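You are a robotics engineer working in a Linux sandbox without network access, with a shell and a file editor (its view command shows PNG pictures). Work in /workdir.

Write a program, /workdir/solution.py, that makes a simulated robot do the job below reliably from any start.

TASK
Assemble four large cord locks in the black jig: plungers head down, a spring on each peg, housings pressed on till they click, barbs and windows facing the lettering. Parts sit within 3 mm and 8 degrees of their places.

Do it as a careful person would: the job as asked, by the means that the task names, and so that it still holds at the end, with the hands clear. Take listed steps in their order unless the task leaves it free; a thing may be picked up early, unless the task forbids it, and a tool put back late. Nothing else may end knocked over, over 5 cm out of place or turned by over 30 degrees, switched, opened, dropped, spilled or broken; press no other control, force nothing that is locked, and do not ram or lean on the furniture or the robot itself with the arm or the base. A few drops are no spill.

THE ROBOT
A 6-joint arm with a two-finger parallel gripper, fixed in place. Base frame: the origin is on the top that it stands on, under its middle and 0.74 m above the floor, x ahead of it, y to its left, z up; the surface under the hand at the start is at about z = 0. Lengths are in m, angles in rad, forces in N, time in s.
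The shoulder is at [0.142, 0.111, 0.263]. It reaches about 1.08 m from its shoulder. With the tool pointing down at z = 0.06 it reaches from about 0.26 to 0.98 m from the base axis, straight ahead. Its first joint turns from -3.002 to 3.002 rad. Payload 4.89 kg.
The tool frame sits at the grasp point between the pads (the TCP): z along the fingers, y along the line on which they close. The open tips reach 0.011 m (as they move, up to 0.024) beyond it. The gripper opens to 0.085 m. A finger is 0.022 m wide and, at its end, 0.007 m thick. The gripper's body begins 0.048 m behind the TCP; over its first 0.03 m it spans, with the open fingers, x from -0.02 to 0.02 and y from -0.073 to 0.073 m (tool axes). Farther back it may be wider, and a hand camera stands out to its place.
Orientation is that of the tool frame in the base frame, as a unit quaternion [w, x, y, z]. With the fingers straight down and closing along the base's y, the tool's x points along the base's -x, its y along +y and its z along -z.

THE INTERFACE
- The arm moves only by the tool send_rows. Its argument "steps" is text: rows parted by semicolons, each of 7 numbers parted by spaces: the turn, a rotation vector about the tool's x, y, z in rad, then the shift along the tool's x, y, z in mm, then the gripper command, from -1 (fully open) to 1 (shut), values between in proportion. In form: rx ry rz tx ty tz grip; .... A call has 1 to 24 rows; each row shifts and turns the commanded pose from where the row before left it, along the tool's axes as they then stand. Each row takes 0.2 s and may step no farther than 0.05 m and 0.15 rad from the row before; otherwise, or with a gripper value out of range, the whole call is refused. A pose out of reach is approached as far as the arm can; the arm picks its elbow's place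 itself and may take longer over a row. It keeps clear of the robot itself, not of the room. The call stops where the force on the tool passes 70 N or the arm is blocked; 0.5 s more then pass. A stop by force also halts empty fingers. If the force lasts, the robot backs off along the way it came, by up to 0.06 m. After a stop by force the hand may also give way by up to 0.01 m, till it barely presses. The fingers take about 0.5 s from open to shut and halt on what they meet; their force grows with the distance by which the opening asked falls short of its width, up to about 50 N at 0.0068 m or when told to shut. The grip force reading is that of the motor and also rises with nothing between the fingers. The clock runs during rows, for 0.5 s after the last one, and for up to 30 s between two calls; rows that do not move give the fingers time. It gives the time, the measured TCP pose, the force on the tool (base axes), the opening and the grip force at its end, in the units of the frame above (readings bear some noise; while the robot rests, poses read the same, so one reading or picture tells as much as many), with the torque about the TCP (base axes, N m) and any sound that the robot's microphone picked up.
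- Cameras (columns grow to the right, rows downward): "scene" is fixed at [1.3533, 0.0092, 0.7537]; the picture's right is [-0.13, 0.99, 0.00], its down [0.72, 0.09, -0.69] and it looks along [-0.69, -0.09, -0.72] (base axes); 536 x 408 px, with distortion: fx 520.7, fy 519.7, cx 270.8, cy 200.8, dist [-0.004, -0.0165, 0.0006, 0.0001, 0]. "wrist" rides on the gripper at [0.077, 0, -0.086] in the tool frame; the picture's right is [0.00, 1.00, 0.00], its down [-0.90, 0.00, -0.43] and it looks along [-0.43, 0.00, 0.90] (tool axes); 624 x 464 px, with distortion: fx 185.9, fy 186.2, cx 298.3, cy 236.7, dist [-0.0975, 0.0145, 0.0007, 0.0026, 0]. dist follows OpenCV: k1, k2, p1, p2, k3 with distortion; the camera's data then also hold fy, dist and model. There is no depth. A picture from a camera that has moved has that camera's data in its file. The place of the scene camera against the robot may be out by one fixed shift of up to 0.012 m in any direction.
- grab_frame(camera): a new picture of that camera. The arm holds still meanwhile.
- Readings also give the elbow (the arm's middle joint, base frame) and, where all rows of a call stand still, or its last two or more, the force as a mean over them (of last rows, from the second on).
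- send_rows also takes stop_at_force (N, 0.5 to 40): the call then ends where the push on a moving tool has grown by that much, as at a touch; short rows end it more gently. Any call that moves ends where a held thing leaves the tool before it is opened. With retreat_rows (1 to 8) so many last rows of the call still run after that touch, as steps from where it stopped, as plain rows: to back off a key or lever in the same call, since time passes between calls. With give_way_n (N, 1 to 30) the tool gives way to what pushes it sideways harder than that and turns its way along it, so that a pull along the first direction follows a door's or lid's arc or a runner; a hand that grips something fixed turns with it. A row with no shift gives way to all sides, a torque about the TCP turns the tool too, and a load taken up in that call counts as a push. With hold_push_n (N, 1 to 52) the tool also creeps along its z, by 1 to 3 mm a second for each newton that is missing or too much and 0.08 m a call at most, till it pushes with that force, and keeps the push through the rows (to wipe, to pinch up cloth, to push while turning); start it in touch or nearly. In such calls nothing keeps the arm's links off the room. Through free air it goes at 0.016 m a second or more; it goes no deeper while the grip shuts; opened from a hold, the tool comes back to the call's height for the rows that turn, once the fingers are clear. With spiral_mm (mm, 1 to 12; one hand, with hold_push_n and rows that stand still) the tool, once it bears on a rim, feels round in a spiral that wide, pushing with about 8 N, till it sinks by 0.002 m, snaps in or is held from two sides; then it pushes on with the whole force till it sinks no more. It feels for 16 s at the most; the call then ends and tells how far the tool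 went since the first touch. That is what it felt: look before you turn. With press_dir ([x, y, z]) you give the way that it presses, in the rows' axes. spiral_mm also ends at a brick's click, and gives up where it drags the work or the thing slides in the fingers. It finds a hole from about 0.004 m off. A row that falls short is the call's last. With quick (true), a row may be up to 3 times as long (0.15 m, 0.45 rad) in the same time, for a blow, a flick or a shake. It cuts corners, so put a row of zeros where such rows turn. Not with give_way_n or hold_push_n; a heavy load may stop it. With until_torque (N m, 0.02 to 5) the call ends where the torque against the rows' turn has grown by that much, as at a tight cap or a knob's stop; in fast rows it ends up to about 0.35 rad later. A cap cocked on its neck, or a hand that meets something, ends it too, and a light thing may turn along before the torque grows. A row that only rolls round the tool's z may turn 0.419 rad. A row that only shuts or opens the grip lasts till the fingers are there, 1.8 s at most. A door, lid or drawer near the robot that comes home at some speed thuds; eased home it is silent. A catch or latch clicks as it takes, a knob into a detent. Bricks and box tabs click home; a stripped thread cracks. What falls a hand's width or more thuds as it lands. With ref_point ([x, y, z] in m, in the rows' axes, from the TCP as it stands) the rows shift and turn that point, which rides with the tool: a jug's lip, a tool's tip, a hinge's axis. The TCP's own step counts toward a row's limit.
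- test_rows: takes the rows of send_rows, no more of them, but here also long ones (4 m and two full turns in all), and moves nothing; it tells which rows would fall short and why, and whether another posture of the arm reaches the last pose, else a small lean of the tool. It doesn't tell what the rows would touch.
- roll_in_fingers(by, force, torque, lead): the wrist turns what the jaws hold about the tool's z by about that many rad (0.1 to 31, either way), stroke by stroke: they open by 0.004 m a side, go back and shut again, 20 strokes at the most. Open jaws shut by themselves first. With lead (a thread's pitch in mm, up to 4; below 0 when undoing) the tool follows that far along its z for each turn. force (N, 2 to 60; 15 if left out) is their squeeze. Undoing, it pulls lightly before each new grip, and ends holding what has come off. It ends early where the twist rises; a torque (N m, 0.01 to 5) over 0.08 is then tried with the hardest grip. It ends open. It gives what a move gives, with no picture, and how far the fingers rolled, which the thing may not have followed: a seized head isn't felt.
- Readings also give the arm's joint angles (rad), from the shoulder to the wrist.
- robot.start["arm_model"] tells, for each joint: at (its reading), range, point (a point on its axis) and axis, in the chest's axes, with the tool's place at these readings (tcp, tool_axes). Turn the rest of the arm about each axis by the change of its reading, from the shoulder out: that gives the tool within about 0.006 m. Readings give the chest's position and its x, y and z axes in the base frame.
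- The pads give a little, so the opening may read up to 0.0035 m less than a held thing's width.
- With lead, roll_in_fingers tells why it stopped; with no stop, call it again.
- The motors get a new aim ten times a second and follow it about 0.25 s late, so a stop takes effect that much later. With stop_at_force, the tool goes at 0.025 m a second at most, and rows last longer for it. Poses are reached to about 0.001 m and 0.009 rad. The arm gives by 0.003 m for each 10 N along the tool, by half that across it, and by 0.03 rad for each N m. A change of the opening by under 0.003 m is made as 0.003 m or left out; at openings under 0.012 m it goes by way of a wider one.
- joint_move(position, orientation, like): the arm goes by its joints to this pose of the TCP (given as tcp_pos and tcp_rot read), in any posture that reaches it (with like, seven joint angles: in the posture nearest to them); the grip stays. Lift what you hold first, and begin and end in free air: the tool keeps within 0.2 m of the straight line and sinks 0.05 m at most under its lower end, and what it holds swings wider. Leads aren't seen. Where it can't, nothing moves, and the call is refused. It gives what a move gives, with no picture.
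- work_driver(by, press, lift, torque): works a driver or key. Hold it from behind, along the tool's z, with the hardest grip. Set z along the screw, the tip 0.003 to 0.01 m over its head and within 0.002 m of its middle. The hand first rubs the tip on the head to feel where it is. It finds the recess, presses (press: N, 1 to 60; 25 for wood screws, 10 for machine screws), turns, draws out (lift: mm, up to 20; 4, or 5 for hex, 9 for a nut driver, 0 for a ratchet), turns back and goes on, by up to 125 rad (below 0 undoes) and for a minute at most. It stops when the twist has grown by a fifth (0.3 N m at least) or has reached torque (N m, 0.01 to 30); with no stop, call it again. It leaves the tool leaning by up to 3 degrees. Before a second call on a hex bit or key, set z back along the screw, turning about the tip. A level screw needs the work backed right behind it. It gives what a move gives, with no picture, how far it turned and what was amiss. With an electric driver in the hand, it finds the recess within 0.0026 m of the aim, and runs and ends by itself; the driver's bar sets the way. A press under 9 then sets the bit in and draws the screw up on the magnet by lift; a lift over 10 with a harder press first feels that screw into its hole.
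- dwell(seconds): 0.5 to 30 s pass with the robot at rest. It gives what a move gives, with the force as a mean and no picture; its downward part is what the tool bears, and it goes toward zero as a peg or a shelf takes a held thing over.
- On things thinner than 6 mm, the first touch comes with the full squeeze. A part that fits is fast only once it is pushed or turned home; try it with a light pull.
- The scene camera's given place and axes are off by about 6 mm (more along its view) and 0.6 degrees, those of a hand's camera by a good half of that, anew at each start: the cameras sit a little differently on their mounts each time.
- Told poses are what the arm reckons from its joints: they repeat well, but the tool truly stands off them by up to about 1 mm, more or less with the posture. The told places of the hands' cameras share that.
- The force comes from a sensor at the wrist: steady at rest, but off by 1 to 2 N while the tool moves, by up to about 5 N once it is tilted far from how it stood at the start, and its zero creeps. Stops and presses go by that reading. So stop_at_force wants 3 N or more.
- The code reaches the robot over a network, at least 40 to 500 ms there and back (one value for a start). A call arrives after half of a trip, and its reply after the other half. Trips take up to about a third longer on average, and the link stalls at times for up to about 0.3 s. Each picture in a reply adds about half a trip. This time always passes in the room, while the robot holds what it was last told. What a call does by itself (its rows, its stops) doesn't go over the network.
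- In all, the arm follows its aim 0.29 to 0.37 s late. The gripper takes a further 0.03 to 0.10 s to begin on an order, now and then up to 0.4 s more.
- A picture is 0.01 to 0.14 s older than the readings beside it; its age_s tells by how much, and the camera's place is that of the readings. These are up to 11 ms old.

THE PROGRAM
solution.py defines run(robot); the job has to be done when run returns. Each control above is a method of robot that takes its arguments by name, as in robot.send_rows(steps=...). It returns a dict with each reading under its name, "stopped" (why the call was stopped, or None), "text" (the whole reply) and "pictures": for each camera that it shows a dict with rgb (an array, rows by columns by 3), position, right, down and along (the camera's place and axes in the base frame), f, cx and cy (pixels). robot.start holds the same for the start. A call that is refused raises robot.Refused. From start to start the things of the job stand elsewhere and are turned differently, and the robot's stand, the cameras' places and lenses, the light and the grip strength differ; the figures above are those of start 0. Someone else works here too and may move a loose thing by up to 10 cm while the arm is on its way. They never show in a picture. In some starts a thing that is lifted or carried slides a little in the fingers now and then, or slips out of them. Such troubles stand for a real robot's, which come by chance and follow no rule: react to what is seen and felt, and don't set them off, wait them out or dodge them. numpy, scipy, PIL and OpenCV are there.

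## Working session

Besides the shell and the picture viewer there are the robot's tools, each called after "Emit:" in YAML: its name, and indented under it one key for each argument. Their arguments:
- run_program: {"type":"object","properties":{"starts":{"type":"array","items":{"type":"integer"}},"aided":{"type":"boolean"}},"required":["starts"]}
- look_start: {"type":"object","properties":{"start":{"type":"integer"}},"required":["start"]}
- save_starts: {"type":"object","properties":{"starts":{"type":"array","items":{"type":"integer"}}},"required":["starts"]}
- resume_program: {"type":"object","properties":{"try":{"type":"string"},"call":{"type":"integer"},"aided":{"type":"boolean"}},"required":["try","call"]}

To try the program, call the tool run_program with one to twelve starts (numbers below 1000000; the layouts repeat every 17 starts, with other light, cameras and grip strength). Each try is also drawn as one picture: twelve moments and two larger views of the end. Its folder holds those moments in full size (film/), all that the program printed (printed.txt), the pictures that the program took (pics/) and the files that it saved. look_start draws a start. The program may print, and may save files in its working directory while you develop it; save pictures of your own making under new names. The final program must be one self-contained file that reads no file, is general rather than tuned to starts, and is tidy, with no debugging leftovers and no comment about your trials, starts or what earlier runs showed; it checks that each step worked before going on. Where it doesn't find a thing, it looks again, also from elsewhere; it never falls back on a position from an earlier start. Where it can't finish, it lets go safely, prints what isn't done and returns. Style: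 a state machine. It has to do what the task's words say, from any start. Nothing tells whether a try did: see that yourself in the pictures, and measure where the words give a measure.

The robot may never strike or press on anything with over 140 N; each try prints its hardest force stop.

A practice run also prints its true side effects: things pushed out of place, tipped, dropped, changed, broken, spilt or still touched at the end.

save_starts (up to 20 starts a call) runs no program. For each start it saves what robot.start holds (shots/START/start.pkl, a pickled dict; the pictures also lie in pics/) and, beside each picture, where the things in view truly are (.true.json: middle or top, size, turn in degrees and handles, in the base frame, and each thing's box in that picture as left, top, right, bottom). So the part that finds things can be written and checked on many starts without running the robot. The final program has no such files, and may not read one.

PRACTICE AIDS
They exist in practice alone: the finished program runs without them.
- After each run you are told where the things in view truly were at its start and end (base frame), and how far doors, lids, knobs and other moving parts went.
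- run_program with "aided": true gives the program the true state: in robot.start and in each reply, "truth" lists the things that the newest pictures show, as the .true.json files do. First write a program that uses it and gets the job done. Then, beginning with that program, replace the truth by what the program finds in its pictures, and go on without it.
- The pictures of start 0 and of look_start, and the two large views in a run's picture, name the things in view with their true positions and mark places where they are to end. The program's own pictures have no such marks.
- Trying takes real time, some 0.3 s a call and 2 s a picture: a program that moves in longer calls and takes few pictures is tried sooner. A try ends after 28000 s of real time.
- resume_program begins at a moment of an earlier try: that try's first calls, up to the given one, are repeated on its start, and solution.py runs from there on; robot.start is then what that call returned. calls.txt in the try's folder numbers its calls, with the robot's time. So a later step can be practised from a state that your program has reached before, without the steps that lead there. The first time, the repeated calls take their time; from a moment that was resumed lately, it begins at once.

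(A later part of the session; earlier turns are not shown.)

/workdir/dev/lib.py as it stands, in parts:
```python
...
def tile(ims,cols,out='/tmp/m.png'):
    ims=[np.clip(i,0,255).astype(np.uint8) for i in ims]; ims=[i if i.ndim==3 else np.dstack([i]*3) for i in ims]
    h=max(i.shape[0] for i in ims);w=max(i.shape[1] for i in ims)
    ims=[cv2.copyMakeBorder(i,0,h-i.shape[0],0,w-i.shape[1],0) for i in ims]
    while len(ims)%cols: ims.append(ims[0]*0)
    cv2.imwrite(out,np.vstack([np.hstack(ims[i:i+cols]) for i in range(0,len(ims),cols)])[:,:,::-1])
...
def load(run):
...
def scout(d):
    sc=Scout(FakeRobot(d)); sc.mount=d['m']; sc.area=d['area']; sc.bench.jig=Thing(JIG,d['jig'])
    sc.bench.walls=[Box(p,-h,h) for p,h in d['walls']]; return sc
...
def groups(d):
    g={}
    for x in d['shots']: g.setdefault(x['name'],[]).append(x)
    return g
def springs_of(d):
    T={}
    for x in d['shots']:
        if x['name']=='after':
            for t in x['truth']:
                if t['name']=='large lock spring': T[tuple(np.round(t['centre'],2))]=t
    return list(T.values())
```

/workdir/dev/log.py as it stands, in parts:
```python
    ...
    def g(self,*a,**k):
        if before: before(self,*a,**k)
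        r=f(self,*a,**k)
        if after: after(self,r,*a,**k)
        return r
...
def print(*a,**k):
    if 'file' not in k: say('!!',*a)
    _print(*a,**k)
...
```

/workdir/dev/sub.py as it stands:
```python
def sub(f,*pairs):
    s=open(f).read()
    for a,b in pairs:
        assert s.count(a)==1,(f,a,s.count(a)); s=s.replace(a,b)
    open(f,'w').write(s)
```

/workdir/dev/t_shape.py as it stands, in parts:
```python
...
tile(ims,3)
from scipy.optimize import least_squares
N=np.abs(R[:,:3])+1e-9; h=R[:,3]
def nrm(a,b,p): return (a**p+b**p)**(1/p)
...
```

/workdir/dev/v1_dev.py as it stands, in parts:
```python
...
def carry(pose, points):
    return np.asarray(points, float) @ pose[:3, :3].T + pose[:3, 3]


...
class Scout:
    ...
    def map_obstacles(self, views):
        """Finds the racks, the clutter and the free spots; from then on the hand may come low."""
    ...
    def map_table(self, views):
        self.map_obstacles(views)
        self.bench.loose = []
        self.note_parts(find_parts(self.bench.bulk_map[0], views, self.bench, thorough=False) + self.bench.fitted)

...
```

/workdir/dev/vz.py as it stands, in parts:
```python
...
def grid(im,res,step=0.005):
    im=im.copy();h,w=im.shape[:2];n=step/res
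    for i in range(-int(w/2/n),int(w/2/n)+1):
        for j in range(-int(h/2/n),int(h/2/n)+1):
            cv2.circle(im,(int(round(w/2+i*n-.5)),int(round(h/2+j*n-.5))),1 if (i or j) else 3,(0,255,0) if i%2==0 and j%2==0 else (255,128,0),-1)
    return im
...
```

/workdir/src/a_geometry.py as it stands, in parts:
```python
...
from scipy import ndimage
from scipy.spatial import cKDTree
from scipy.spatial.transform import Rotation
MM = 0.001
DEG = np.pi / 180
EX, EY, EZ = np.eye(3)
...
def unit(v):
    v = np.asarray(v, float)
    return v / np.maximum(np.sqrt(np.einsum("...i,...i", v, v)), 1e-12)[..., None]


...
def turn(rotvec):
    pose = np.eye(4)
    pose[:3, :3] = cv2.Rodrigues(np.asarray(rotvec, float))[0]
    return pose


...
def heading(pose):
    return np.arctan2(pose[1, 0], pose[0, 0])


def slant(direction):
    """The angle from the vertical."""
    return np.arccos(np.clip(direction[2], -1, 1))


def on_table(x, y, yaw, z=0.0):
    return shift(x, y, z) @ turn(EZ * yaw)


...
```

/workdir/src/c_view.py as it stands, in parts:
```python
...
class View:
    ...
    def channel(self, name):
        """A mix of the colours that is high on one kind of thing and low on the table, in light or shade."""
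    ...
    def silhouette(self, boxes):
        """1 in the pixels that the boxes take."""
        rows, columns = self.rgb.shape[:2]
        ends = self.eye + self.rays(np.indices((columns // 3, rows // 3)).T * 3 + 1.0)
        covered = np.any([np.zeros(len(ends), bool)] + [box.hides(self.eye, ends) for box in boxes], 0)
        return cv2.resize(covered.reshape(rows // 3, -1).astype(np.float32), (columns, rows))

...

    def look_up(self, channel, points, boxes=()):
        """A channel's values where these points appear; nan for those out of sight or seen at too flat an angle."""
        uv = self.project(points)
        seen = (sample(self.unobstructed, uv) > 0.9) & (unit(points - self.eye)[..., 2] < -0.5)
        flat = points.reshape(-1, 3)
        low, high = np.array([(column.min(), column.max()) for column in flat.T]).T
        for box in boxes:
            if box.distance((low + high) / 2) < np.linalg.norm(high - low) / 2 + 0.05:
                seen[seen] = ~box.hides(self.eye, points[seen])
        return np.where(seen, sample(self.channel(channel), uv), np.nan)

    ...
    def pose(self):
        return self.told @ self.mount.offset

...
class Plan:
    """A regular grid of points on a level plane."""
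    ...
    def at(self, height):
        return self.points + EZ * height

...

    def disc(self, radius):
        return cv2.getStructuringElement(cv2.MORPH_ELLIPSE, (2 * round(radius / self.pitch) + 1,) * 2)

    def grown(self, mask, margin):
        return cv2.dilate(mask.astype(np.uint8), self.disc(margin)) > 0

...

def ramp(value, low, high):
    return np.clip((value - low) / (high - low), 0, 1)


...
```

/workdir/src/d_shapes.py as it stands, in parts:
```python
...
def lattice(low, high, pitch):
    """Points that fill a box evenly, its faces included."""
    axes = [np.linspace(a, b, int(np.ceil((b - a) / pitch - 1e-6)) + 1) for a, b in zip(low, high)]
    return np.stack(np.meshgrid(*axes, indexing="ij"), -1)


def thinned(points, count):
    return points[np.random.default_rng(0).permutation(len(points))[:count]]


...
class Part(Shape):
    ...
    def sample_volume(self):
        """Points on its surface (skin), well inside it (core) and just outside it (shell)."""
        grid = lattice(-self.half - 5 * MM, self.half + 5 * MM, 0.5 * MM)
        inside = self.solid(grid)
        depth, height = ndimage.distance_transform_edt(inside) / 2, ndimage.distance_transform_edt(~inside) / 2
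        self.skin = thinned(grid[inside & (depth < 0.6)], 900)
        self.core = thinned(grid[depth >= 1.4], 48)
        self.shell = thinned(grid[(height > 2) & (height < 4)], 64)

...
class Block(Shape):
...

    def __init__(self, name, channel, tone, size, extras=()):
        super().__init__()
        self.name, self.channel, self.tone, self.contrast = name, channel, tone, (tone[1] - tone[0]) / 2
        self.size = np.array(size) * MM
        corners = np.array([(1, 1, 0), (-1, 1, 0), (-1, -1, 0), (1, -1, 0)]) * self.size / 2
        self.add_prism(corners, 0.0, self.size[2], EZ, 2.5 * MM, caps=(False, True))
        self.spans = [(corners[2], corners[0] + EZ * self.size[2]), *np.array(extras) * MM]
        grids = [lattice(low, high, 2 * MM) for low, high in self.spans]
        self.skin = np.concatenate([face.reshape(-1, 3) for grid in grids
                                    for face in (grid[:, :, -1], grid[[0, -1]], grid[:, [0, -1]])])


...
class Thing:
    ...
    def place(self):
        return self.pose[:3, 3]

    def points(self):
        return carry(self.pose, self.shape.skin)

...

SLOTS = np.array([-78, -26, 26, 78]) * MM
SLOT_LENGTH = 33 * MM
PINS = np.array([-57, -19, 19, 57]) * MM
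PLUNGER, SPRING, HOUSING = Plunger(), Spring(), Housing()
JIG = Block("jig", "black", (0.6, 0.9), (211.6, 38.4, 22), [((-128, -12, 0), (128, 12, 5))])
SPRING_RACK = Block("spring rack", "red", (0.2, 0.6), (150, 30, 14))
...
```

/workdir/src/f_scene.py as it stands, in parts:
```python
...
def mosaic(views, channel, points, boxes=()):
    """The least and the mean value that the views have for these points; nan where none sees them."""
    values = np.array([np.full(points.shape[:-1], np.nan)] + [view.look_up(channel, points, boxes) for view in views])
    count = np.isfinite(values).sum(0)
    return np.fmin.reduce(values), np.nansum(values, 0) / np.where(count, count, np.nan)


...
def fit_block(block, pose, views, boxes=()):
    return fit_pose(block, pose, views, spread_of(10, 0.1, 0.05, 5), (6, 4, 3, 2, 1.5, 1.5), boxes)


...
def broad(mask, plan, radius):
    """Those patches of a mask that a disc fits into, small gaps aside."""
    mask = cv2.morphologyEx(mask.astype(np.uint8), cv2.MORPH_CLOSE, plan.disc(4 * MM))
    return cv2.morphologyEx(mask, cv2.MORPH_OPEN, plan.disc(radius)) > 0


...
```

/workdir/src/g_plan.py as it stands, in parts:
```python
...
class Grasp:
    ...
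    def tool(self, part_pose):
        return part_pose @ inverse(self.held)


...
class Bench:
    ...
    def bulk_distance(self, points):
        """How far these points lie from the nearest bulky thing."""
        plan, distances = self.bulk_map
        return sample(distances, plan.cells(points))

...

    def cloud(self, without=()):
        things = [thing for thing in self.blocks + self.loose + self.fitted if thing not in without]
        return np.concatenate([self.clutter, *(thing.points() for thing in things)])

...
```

View /tmp/m.png

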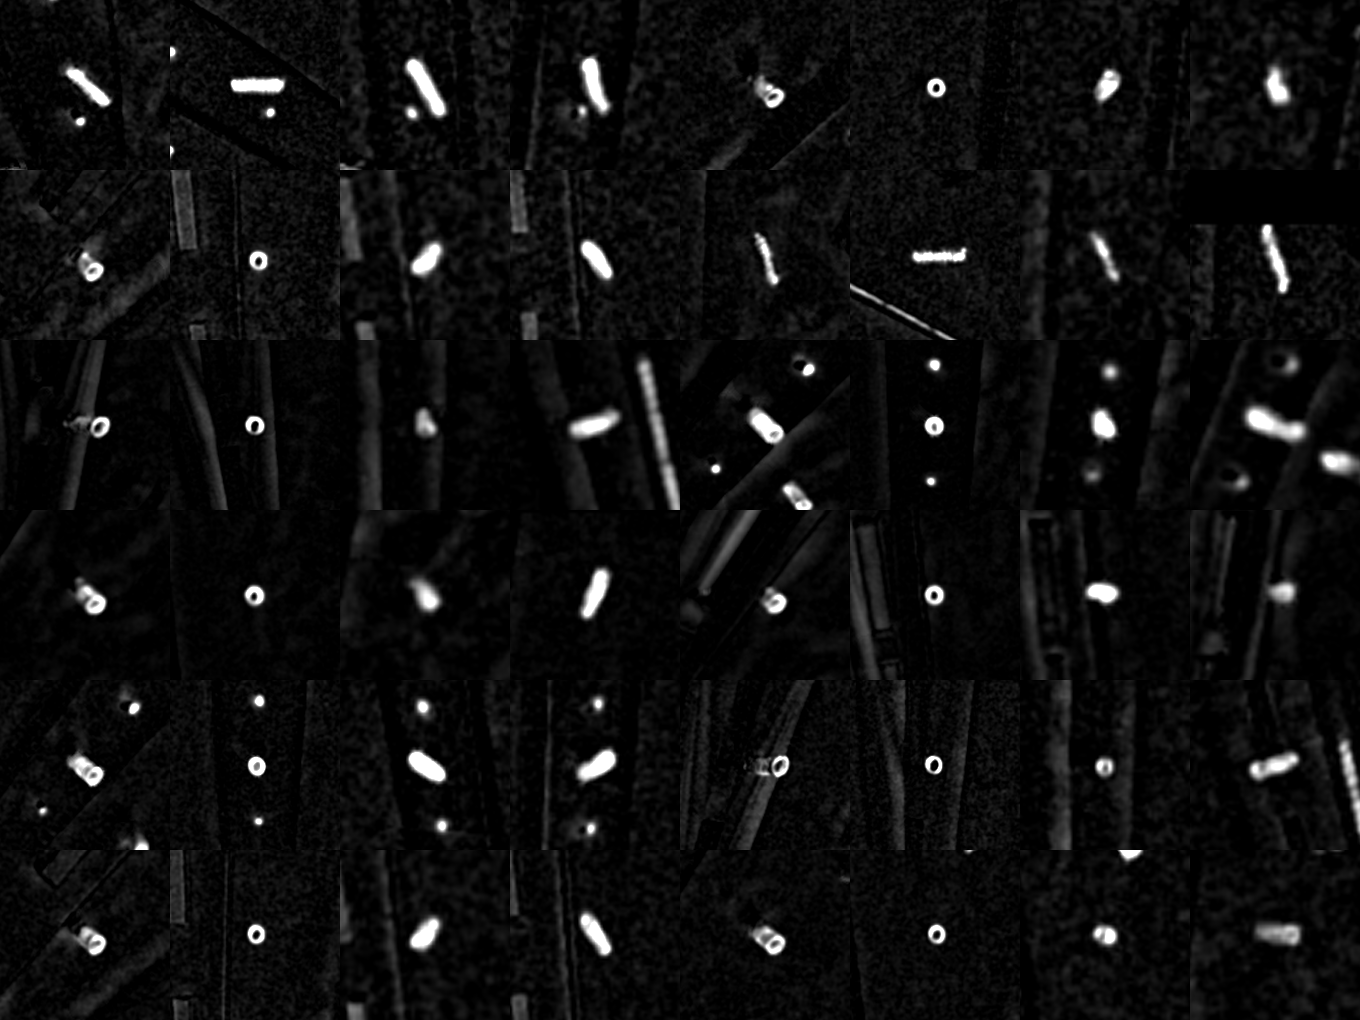

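```bash
cd /workdir
python - <<'E'
exec(open('dev/sub.py').read())
sub('src/a_geometry.py',("from scipy.spatial import cKDTree","from scipy.optimize import least_squares\nfrom scipy.spatial import cKDTree"))
sub('src/c_view.py',("    def look_up(self, channel",'''    def mark_steel(self, known_boxes):
        """Makes the channel "steel": thin grey things on any ground; nan where known things stand."""
        scale = self.focal[0] / self.eye[2]
        white = cv2.GaussianBlur(self.channel("white"), (0, 0), max(0.6, 0.55 * MM * scale))
        disc = cv2.getStructuringElement(cv2.MORPH_ELLIPSE, (2 * round(5 * MM * scale) + 1,) * 2)
        steel = ramp(cv2.morphologyEx(white, cv2.MORPH_TOPHAT, disc), 0.08, 0.3)
        self._channels["steel"] = np.where(self.silhouette(known_boxes) > 0.1, np.float32("nan"), steel)

    def look_up(self, channel'''))
sub('src/d_shapes.py',('''        self.skin = thinned(grid[inside''','''        self.spans = [(-self.half, self.half)]
        self.skin = thinned(grid[inside'''))
E
cat > src/f_springs.py <<'E'
class SteelPatch:
    """What the views show of thin grey things around a point, each on a small screen across its line of sight."""

    def __init__(self, centre, views, boxes):
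        self.centre, self.screens = centre, []
        views = sorted((view for view in views if np.isfinite(view.look_up("steel", centre[None], boxes)[0])),
                       key=lambda view: np.linalg.norm(view.eye - centre))
        for view in views[:4]:
            sight = unit(centre - view.eye)
            across = unit(np.cross(sight, EX))
            axes = np.array([across, np.cross(sight, across)])
            pixel = np.linalg.norm(centre - view.eye) / view.focal[0]
            window = lattice((-0.024,) * 2, (0.024,) * 2, max(0.7 * pixel, 0.6 * MM)).reshape(-1, 2)
            steel = view.look_up("steel", centre + window @ axes)
            known = np.isfinite(steel)
            self.screens.append((view.eye, axes, window[known], steel[known], pixel + 0.3 * MM))

    def compare(self, place, axis):
        """For each screen: what it shows, what such a spring would cover, and the distance from its axis."""
        radius, _, half_length = SPRING.half
        for eye, axes, window, steel, blur in self.screens:
            rays = place + np.outer((-1, 1), half_length * axis) - eye
            a, b = rays @ axes.T * np.linalg.norm(self.centre - eye) / (rays @ unit(self.centre - eye))[:, None]
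            reach = max(np.linalg.norm(b - a) / 2 - radius * (1 - abs(axis @ unit(place - eye))), 0.0)
            offset, along = window - (a + b) / 2, unit(b - a)
            distance = np.linalg.norm(offset - np.clip(offset @ along, -reach, reach)[:, None] * along, axis=1)
            yield steel, ramp(radius - distance, -blur, blur), distance

    def merit(self, place, axis):
        shares = [np.minimum(steel, cover)[distance < 8 * MM].sum() / (np.maximum(steel, cover)[distance < 8 * MM].sum() + 1)
                  for steel, cover, distance in self.compare(place, axis)]
        return (np.mean(shares) + min(shares)) / 2

    def refine(self, place, axis, stiffness):
        """Shifts the spring onto the pictures, and turns it as far as the stiffness lets it."""
        def placed(step):
            return place + step[:3] * MM, unit(axis + step[3:] * 0.1)

        def residuals(step):
            return np.concatenate([cover - steel for steel, cover, _ in self.compare(*placed(step))] + [step[3:] * stiffness])

        return placed(least_squares(residuals, np.zeros(6), method="lm", diff_step=0.01, max_nfev=70).x)

    def best_spring(self):
        """The spring that explains the patch best: standing, lying or, if that is clearly better, leaning."""
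        lying = [turn(EZ * yaw)[:3, 0] for yaw in np.arange(0, 180, 15) * DEG]
        guesses = [[(self.centre - EZ * drop * MM, EZ) for drop in (0, 3, 6, 9)],
                   [(self.centre + axis * slide * MM, axis) for axis in lying for slide in (-5, 0, 5)]]
        starts = [max(group, key=lambda guess: self.merit(*guess)) for group in guesses]
        level = [self.refine(*starts[0], np.full(3, 300)), self.refine(*starts[1], np.array([0.1, 0.1, 300]))]
        leaning = [self.refine(*fit, np.full(3, 0.1)) for fit in level]
        merit, (place, axis) = max([(self.merit(*fit), fit) for fit in level]
                                   + [(self.merit(*fit) - 0.08, fit) for fit in leaning], key=lambda entry: entry[0])
        lean = turn(EY * slant(axis * np.sign(axis[2] + 1e-9)))
        return Thing(SPRING, on_table(*place[:2], np.arctan2(*axis[1::-1] * np.sign(axis[2] + 1e-9)), place[2]) @ lean, merit=merit)


def steel_map(plan, views, bench):
    """For each cell, how much the views agree on something thin and grey above it, and at what height."""
    known = [part for part in bench.loose if part.shape is not SPRING and part.merit > SURE] + bench.fitted
    for view in views:
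        view.mark_steel([box for part in known for box in part.boxes()])
    floor, boxes = bench.floor(plan), bench.boxes()
    heights = np.array([floor + height for height in np.array([2, 8, 15]) * MM])
    levels = []
    for height in heights:
        least, mean = np.nan_to_num(mosaic(views, "steel", plan.at(height[..., None]), boxes))
        levels.append(cv2.GaussianBlur(least * 0.7 + mean * 0.3, (0, 0), 1.3 * MM / plan.pitch))
    steel = np.max(levels, 0) * bench.open_table(plan, 0.0)
    return steel, np.take_along_axis(heights, np.argmax(levels, 0)[None], 0)[0]


def find_springs(plan, views, bench, count):
    """The likeliest springs on the plan, at most so many."""
    steel, heights = steel_map(plan, views, bench)
    found = []
    for _ in range(count):
        cell = np.unravel_index(steel.argmax(), steel.shape)
        if steel[cell] < 0.25:
            break
        steel[np.linalg.norm(plan.points - plan.points[cell], axis=-1) < 11 * MM] = 0
        patch = SteelPatch(plan.points[cell] + EZ * heights[cell], views, bench.boxes())
        if len(patch.screens) > 1:
            found.append(patch.best_spring())
    found.sort(key=lambda spring: -spring.merit)
    return [spring for index, spring in enumerate(found) if spring.merit > 0.25 and spring.place[2] > -2 * MM
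            and all(np.linalg.norm(spring.place - other.place) > 8 * MM for other in found[:index])]


E
python - <<'E'
exec(open('/workdir/dev/sub.py').read())
sub('/workdir/src/g_plan.py',("    def cloud(self, without=()):",'''    def floor(self, plan):
        """The height of the surface in each cell."""
        heights = np.zeros(plan.shape)
        for block in self.blocks:
            heights[block.boxes()[0].distance(plan.at(1 * MM)) < 0] = block.shape.size[2]
        return heights

    def open_table(self, plan, margin):
        """The cells in the arm's range that keep this margin from bulky things."""
        cells = (self.bulk_distance(plan.points) > margin + 5 * MM) & (np.linalg.norm(plan.points, axis=-1) > 0.27)
        return cells & np.all([cells] + [wall.distance(plan.points) > 0 for wall in self.walls], 0)

    def cloud(self, without=()):'''))
sub('/workdir/src/d_shapes.py',("SLOTS = np.array","SURE = 0.6\nSLOTS = np.array"))
E
cat > dev/t_spr.py <<'E'
exec(open('/workdir/dev/lib.py').read())
def jd(s,T):
    t=min(T,key=lambda t:np.linalg.norm(s.place-t['centre'])); e=(s.place-t['centre'])/MM
    if np.linalg.norm(e)>8: return 'x%.2f@%s'%(s.merit,np.round(s.place/MM).astype(int))
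    return 'OK %.2f %s tilt %.0f/%d%s'%(s.merit,np.round(e,1),slant(s.pose[:3,2])/DEG,t['tilt'],' yaw %.0f/%d'%(heading(s.pose)/DEG,t['yaw']) if t['tilt'] else '')
for run in sys.argv[1].split(','):
    d=load(run); g=groups(d); sc=scout(d); b=sc.bench; T=springs_of(d); V=[x['view'] for x in g['after']]
    sc.map_table(V); t0=time.time()
    F=find_springs(Plan(sc.area,(-.48,-.39),(.48,.39),2*MM),V,b,16); print(run,'%.1fs'%(time.time()-t0),'; '.join(jd(s,T) for s in F))
    for i,t in enumerate(T):
        t0=time.time(); F=find_springs(Plan(on_table(*t['centre'][:2],0),(-.04,-.04),(.04,.04),1*MM),[x['view'] for x in g['spring%d'%i]],b,4)
        print('   close %.1fs'%(time.time()-t0),'; '.join(jd(s,T) for s in F))
E
python dev/t_spr.py 022_start2,022_start4,022_start5 2>&1 | cut -c1-420
```

```text
022_start2 5.5s OK 0.71 [1.2 0.1 0.3] tilt 90/90 yaw 28/118; x0.60@[ 437 -228    9]; OK 0.59 [ 0.4  0.2 -0.2] tilt 90/90 yaw -151/119; OK 0.58 [ 0.6  0.4 -0.3] tilt 0/0; OK 0.57 [ 1.7  0.5 -0.4] tilt 0/0; x0.54@[ 395 -228   10]; x0.52@[ 352 -228   11]; x0.49@[ 309 -229    7]; x0.38@[ 582 -196    6]; x0.34@[631  51  17]; x0.33@[642  45  21]; x0.32@[812  20  19]; x0.31@[ 787 -321   15]; x0.31@[ 797 -330   20]; x0.30@[8
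   close 2.8s OK 0.78 [0.8 0.4 0.4] tilt 90/90 yaw -151/119; OK 0.73 [0.9 0.4 0.2] tilt 0/0; x0.27@[ 530 -110   12]
   close 2.9s OK 0.62 [0.9 0.5 0.9] tilt 90/90 yaw 31/119; OK 0.59 [0.8 0.8 1.4] tilt 8/0
   close 0.7s OK 0.55 [1.6 1.7 2.2] tilt 11/0
   close 1.2s OK 0.71 [1.4 0.6 1.4] tilt 90/90 yaw -151/118; x0.38@[ 647 -175    9]
022_start4 3.4s OK 0.65 [-0.4 -0.3 -0.8] tilt 0/0; x0.65@[ 435 -278   10]; OK 0.61 [-0.4 -0.1 -0.5] tilt 0/0; x0.59@[ 394 -278    9]; x0.54@[ 350 -278   10]; x0.53@[ 686 -227    8]; x0.51@[ 698 -224   13]; OK 0.50 [-0.8 -0.1 -0.2] tilt 0/0; x0.46@[ 308 -278    7]; OK 0.45 [-0.3 -0.9 -0.3] tilt 0/0; x0.40@[ 581 -246    6]
   close 0.6s OK 0.52 [-0.2  0.2  0.9] tilt 0/0
   close 1.8s OK 0.62 [ 0.1 -0.3  0.8] tilt 0/0; x0.27@[639 -59  12]
   close 0.6s OK 0.60 [-0.2  0.1  1.7] tilt 0/0
   close 0.4s OK 0.55 [-0.4 -0.3  0.9] tilt 11/0
022_start5 3.7s OK 0.67 [ 0.1 -0.2 -0.8] tilt 0/0; OK 0.61 [-0.6  0.1 -0. ] tilt 0/0; OK 0.61 [-0.3  0.1 -0.6] tilt 0/0; x0.59@[ 435 -178    9]; OK 0.56 [ 0.2  0.3 -0.7] tilt 0/0; x0.56@[ 394 -177   11]; x0.51@[ 654 -126    9]; x0.49@[ 308 -178    8]; x0.47@[ 350 -177   10]; x0.36@[ 583 -144    9]; x0.34@[606 -52  15]
   close 1.8s OK 0.66 [ 0.5  0.7 -0.1] tilt 4/0
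   close 0.8s OK 0.46 [0.2 0.2 0.3] tilt 0/0
   close 0.7s OK 0.53 [0.  0.9 0.9] tilt 0/0
   close 0.6s OK 0.57 [0.  1.  0.6] tilt 5/0
```

```bash
cd /workdir; python - <<'E'
exec(open('dev/sub.py').read())
sub('src/c_view.py',("""        disc = cv2.getStructuringElement(cv2.MORPH_ELLIPSE, (2 * round(5 * MM * scale) + 1,) * 2)
        steel = ramp(cv2.morphologyEx(white, cv2.MORPH_TOPHAT, disc), 0.08, 0.3)
""","""        steel = ramp(cv2.morphologyEx(white, cv2.MORPH_TOPHAT, disc(5 * MM * scale)), 0.07, 0.25)
        steel = cv2.morphologyEx(steel, cv2.MORPH_CLOSE, disc(1.4 * MM * scale))
"""),
("""    def disc(self, radius):
        return cv2.getStructuringElement(cv2.MORPH_ELLIPSE, (2 * round(radius / self.pitch) + 1,) * 2)

""",""),("self.disc(margin)","disc(margin / self.pitch)"),
("def ramp(value","def disc(radius):\n    return cv2.getStructuringElement(cv2.MORPH_ELLIPSE, (2 * round(radius) + 1,) * 2)\n\n\ndef ramp(value"))
sub('src/f_scene.py',("plan.disc(4 * MM)","disc(4 * MM / plan.pitch)"),("plan.disc(radius)","disc(radius / plan.pitch)"))
s=open('src/f_springs.py').read()
a=s.index("    def refine("); b=s.index("def steel_map")
s=s[:a]+'''    def refine(self, place, axis, free):
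        """Moves the spring onto the pictures; of its three shifts and three turns, only the free ones change."""
        def placed(values):
            step = np.zeros(6)
            step[free] = values - 10
            return place + step[:3] * MM, turn(step[3:] * 0.1)[:3, :3] @ axis

        def residuals(values):
            return np.concatenate([cover - steel for steel, cover, _ in self.compare(*placed(values))])

        return placed(least_squares(residuals, np.full(len(free), 10.0), method="lm", diff_step=0.005, max_nfev=70).x)

    def level_fit(self, guesses, height, floors):
        """The best of the guesses, refined, and set on a floor if it is near one."""
        place, axis = max(guesses, key=lambda guess: self.merit(*guess))
        turns = [] if axis[2] else [5]
        place, axis = self.refine(place, axis, [0, 1, 2] + turns)
        level = min(np.add(floors, height), key=lambda level: abs(level - place[2]))
        return self.refine(np.r_[place[:2], level], axis, [0, 1] + turns) if abs(level - place[2]) < 3 * MM else (place, axis)

    def best_spring(self, floors):
        """The spring that explains the patch best: standing, lying or, if that is clearly better, leaning."""
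        standing = [(self.centre - EZ * drop * MM, EZ) for drop in (0, 3, 6, 9)]
        lying = [(self.centre + axis * slide * MM, axis) for yaw in np.arange(0, 180, 15) * DEG
                 for axis in [turn(EZ * yaw)[:3, 0]] for slide in (-5, 0, 5)]
        fits = [self.level_fit(standing, SPRING.half[2], floors), self.level_fit(lying, SPRING.half[0], floors)]
        rated = [(self.merit(*fit), *fit) for fit in fits]
        for place, axis in [self.refine(*fit, list(range(6))) for fit in fits]:
            if 0.1 < abs(axis[2]) < 0.96:
                rated.append((self.merit(place, axis) - 0.06, place, axis * np.sign(axis[2])))
        merit, place, axis = max(rated, key=lambda entry: entry[0])
        return Thing(SPRING, on_table(*place[:2], np.arctan2(axis[1], axis[0]), place[2]) @ turn(EY * slant(axis)), merit=merit)


'''+s[b:]
s=s.replace("found.append(patch.best_spring())","found.append(patch.best_spring(bench.floors_near(patch.centre)))")
open('src/f_springs.py','w').write(s)
sub('src/g_plan.py',("    def open_table(",'''    def floors_near(self, point):
        """The heights of the surfaces that something near this point may rest on."""
        near = [block for block in self.blocks if block.boxes()[0].distance(np.r_[point[:2], 0.0]) < 6 * MM]
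        return [0.0] + [floor for block in near for floor in block.shape.floors]

    def open_table('''))
sub('src/d_shapes.py',("def __init__(self, name, channel, tone, size, extras=()):","def __init__(self, name, channel, tone, size, extras=(), hollows=()):"),
("        self.size = np.array(size) * MM\n","        self.size = np.array(size) * MM\n        self.floors = np.array([size[2], *hollows]) * MM\n"),
("[((-128, -12, 0), (128, 12, 5))])","[((-128, -12, 0), (128, 12, 5))], hollows=[16])"))
E
cat >> dev/t_spr.py <<'E'
    for i in range(4):
        V=[x['view'] for x in g['pin%d'%i]]; rack=next(r for r in b.racks if r.shape is SPRING_RACK); r=fit_block(SPRING_RACK,rack.pose,V)
        p=min(carry(r.pose,np.c_[PINS,0*PINS,0*PINS+.023]),key=lambda p:np.linalg.norm(p-V[1].eye))
        F=find_springs(Plan(on_table(*p[:2],0),(-.02,-.02),(.02,.02),1*MM),V,b,2)
        print('   pin',[(round(float(s.merit),2),np.round((s.place-p)@V[1].tool[:3,:3]/MM,1).tolist(),int(slant(s.pose[:3,2])/DEG)) for s in F],end='')
    print()
E
python dev/t_spr.py 022_start2,022_start4,022_start5 2>&1 | cut -c1-300
```

```text
022_start2 4.6s OK 0.68 [1.2 0.1 0.2] tilt 90/90 yaw 28/118; OK 0.55 [0.6 0.4 0. ] tilt 0/0; OK 0.54 [0.4 0.2 0.2] tilt 90/90 yaw 29/119; OK 0.52 [1.7 0.5 0. ] tilt 0/0; x0.49@[ 438 -230    2]; x0.44@[ 310 -228    8]; x0.43@[ 394 -229    2]; x0.38@[ 582 -196    6]; x0.35@[630  51  17]; x0.31@[641  4
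   close 2.2s OK 0.76 [0.8 0.4 0.2] tilt 90/90 yaw 29/119; OK 0.71 [0.9 0.4 0. ] tilt 0/0; x0.35@[ 530 -110   12]
   close 2.8s OK 0.62 [0.8 0.5 0. ] tilt 0/0; OK 0.56 [1.1 0.6 0.2] tilt 90/90 yaw 30/119; x0.30@[ 530 -110   13]
   close 0.5s OK 0.55 [1.7 1.4 0. ] tilt 0/0
   close 1.4s OK 0.73 [1.4 0.6 0.2] tilt 90/90 yaw 29/118; x0.40@[ 647 -175    9]
   pin [(0.47, [-0.2, 0.5, -0.1], 0)]   pin [(0.49, [0.5, 0.6, -0.1], 0)]   pin [(0.46, [0.2, -1.4, -1.0], 90)]   pin [(0.45, [0.2, 0.6, -0.1], 0)]
022_start4 3.6s OK 0.60 [-0.6 -0.2  0. ] tilt 0/0; OK 0.58 [-0.5 -0.2  0. ] tilt 0/0; x0.55@[ 648 -228    7]; x0.51@[ 308 -278    7]; x0.49@[ 435 -279    8]; x0.49@[ 698 -225   10]; OK 0.45 [-0.9 -0.   0. ] tilt 0/0; x0.44@[ 393 -280    2]; OK 0.42 [-0.4 -1.   0. ] tilt 0/0; x0.42@[ 581 -247    6]; 
   close 0.6s OK 0.58 [-0.2  0.1  0. ] tilt 0/0
   close 1.8s OK 0.59 [ 0.2 -0.3  0. ] tilt 0/0; x0.30@[639 -59  13]; x0.26@[677 -64  13]
   close 0.6s OK 0.60 [-0.2  0.1  0. ] tilt 0/0
   close 0.4s OK 0.51 [-0.3 -0.7  0. ] tilt 0/0
   pin [(0.57, [-0.2, 0.4, -0.0], 0)]   pin [(0.59, [-0.0, 0.5, -0.1], 0)]   pin [(0.58, [-0.3, 0.5, -0.0], 0)]   pin [(0.59, [0.1, 0.3, -0.0], 0)]
022_start5 3.5s OK 0.63 [ 0.  -0.2  0. ] tilt 0/0; OK 0.58 [-0.3  0.2  0. ] tilt 0/0; OK 0.57 [-0.6  0.1  0. ] tilt 0/0; OK 0.54 [0.3 0.4 0. ] tilt 0/0; x0.53@[ 350 -177   10]; x0.53@[ 308 -178    9]; x0.41@[ 393 -178    6]; x0.39@[ 583 -145    2]; x0.37@[ 348 -179    2]; x0.37@[ 436 -179    2]; x0.
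   close 1.7s OK 0.65 [0.5 0.7 0. ] tilt 0/0
   close 0.7s OK 0.51 [0.2 0.1 0. ] tilt 0/0
   close 0.5s OK 0.58 [0.1 0.8 0. ] tilt 0/0
   close 0.5s OK 0.58 [0.1 1.  0. ] tilt 0/0
   pin [(0.49, [-0.1, 0.3, -0.1], 0)]   pin [(0.5, [0.2, 0.2, -0.1], 0)]   pin [(0.49, [-0.2, 0.3, -0.1], 0)]   pin [(0.49, [0.0, 0.3, -0.1], 0)]
```

```bash
cd /workdir; cat > /tmp/a.py <<'E'
exec(open('/workdir/dev/lib.py').read())
ims=[]
for run,keys in (('022_start2',['pin2','spring1','spring2']),('022_start5',['pin1','spring1','spring2'])):
    d=load(run); g=groups(d); sc=scout(d); b=sc.bench; sc.map_obstacles([x['view'] for x in g['after']])
    for k in keys:
        V=[x['view'] for x in g[k]]; t=min([t for t in g[k][1]['truth'] if 'lock spring' in t['name']],key=lambda t:np.linalg.norm(V[1].eye[:2]-t['centre'][:2]))
        for v in V: v.mark_steel([])
        c=np.array(t['centre']); P=SteelPatch(c+EZ*.005,V,[]); s=P.best_spring(b.floors_near(c))
        for (st,cov,dist),scr in zip(P.compare(s.place,s.pose[:3,2]),P.screens):
            n=int(round(np.sqrt(len(st)))); im=np.dstack([st,cov,st*0]).reshape(n,n,3)*255; ims.append(cv2.resize(im[n//5:-n//5,n//5:-n//5],(200,200)))
tile(ims,6)
E
python /tmp/a.py
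```

```text
Traceback (most recent call last):
  File "/tmp/a.py", line 10, in <module>
    n=int(round(np.sqrt(len(st)))); im=np.dstack([st,cov,st*0]).reshape(n,n,3)*255; ims.append(cv2.resize(im[n//5:-n//5,n//5:-n//5],(200,200)))
                                       ~~~~~~~~~~~~~~~~~~~~~~~~~~~~~~~~^^^^^^^
ValueError: cannot reshape array of size 19572 into shape (81,81,3)
```

View /tmp/m.png

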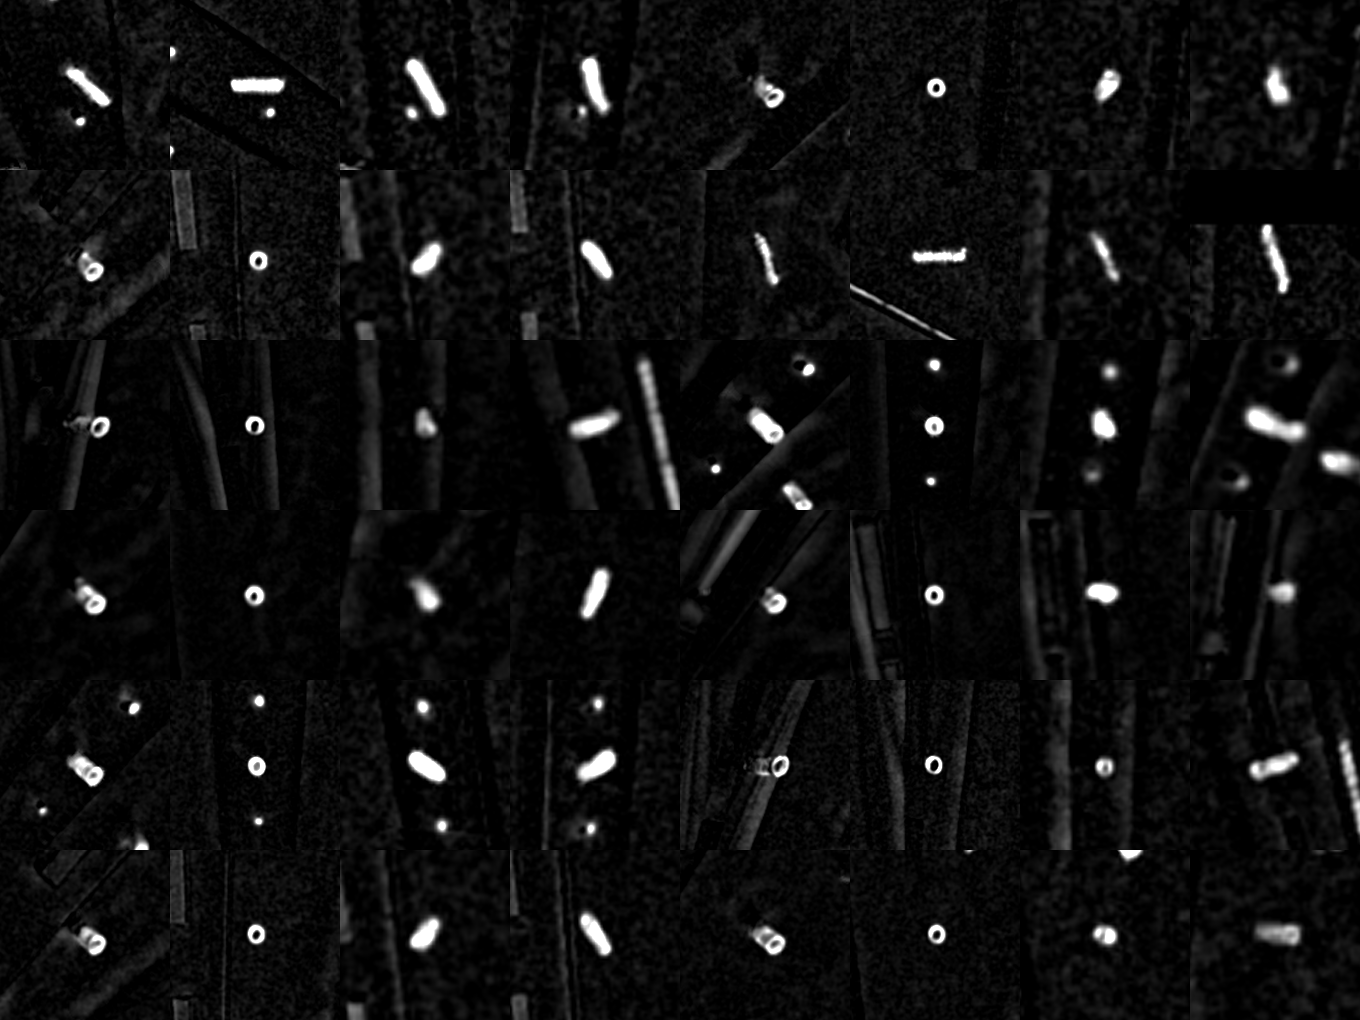

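```bash
cd /workdir && wc -l src/*.py && cat mk.sh && ls dev && ls
```

```text
  122 src/a_geometry.py
  206 src/b_arm.py
  212 src/c_view.py
  302 src/d_shapes.py
  119 src/e_fit.py
  241 src/f_scene.py
   99 src/f_springs.py
  219 src/g_plan.py
  168 src/h_look.py
  133 src/i_hands.py
  182 src/j_job.py
 2003 total
#!/bin/bash
cd /workdir; if [ "$1" = final ]; then cat src/*.py > solution.py; else cat src/*.py dev/rec.py dev/log.py $1 > solution.py; fi; python -c "import solution" && wc -l solution.py
ba.py
base.py
c1.py
c2.py
cal0.pkl
cal1.pkl
cal11.pkl
cal13.pkl
cal14.pkl
cal15.pkl
cal3.pkl
cal6.pkl
cal9.pkl
e1.py
e10.py
e11.py
e12.py
e2.py
e20.py
e3.py
e4.py
e5.py
e6.py
e7.py
e8.py
e9.py
he0.npy
insp.pkl
lib.py
log.py
mont.py
rec.py
sub.py
t_insp.py
t_map.py
t_marks.py
t_scene.py
t_shape.py
t_shape2.py
t_shape3.py
t_shape4.py
t_spr.py
t_stand.py
t_stand2.py
v1_dev.py
vz.py
xh.py
dev
mk.sh
pics
runs
shots
solution.py
src
start0
```

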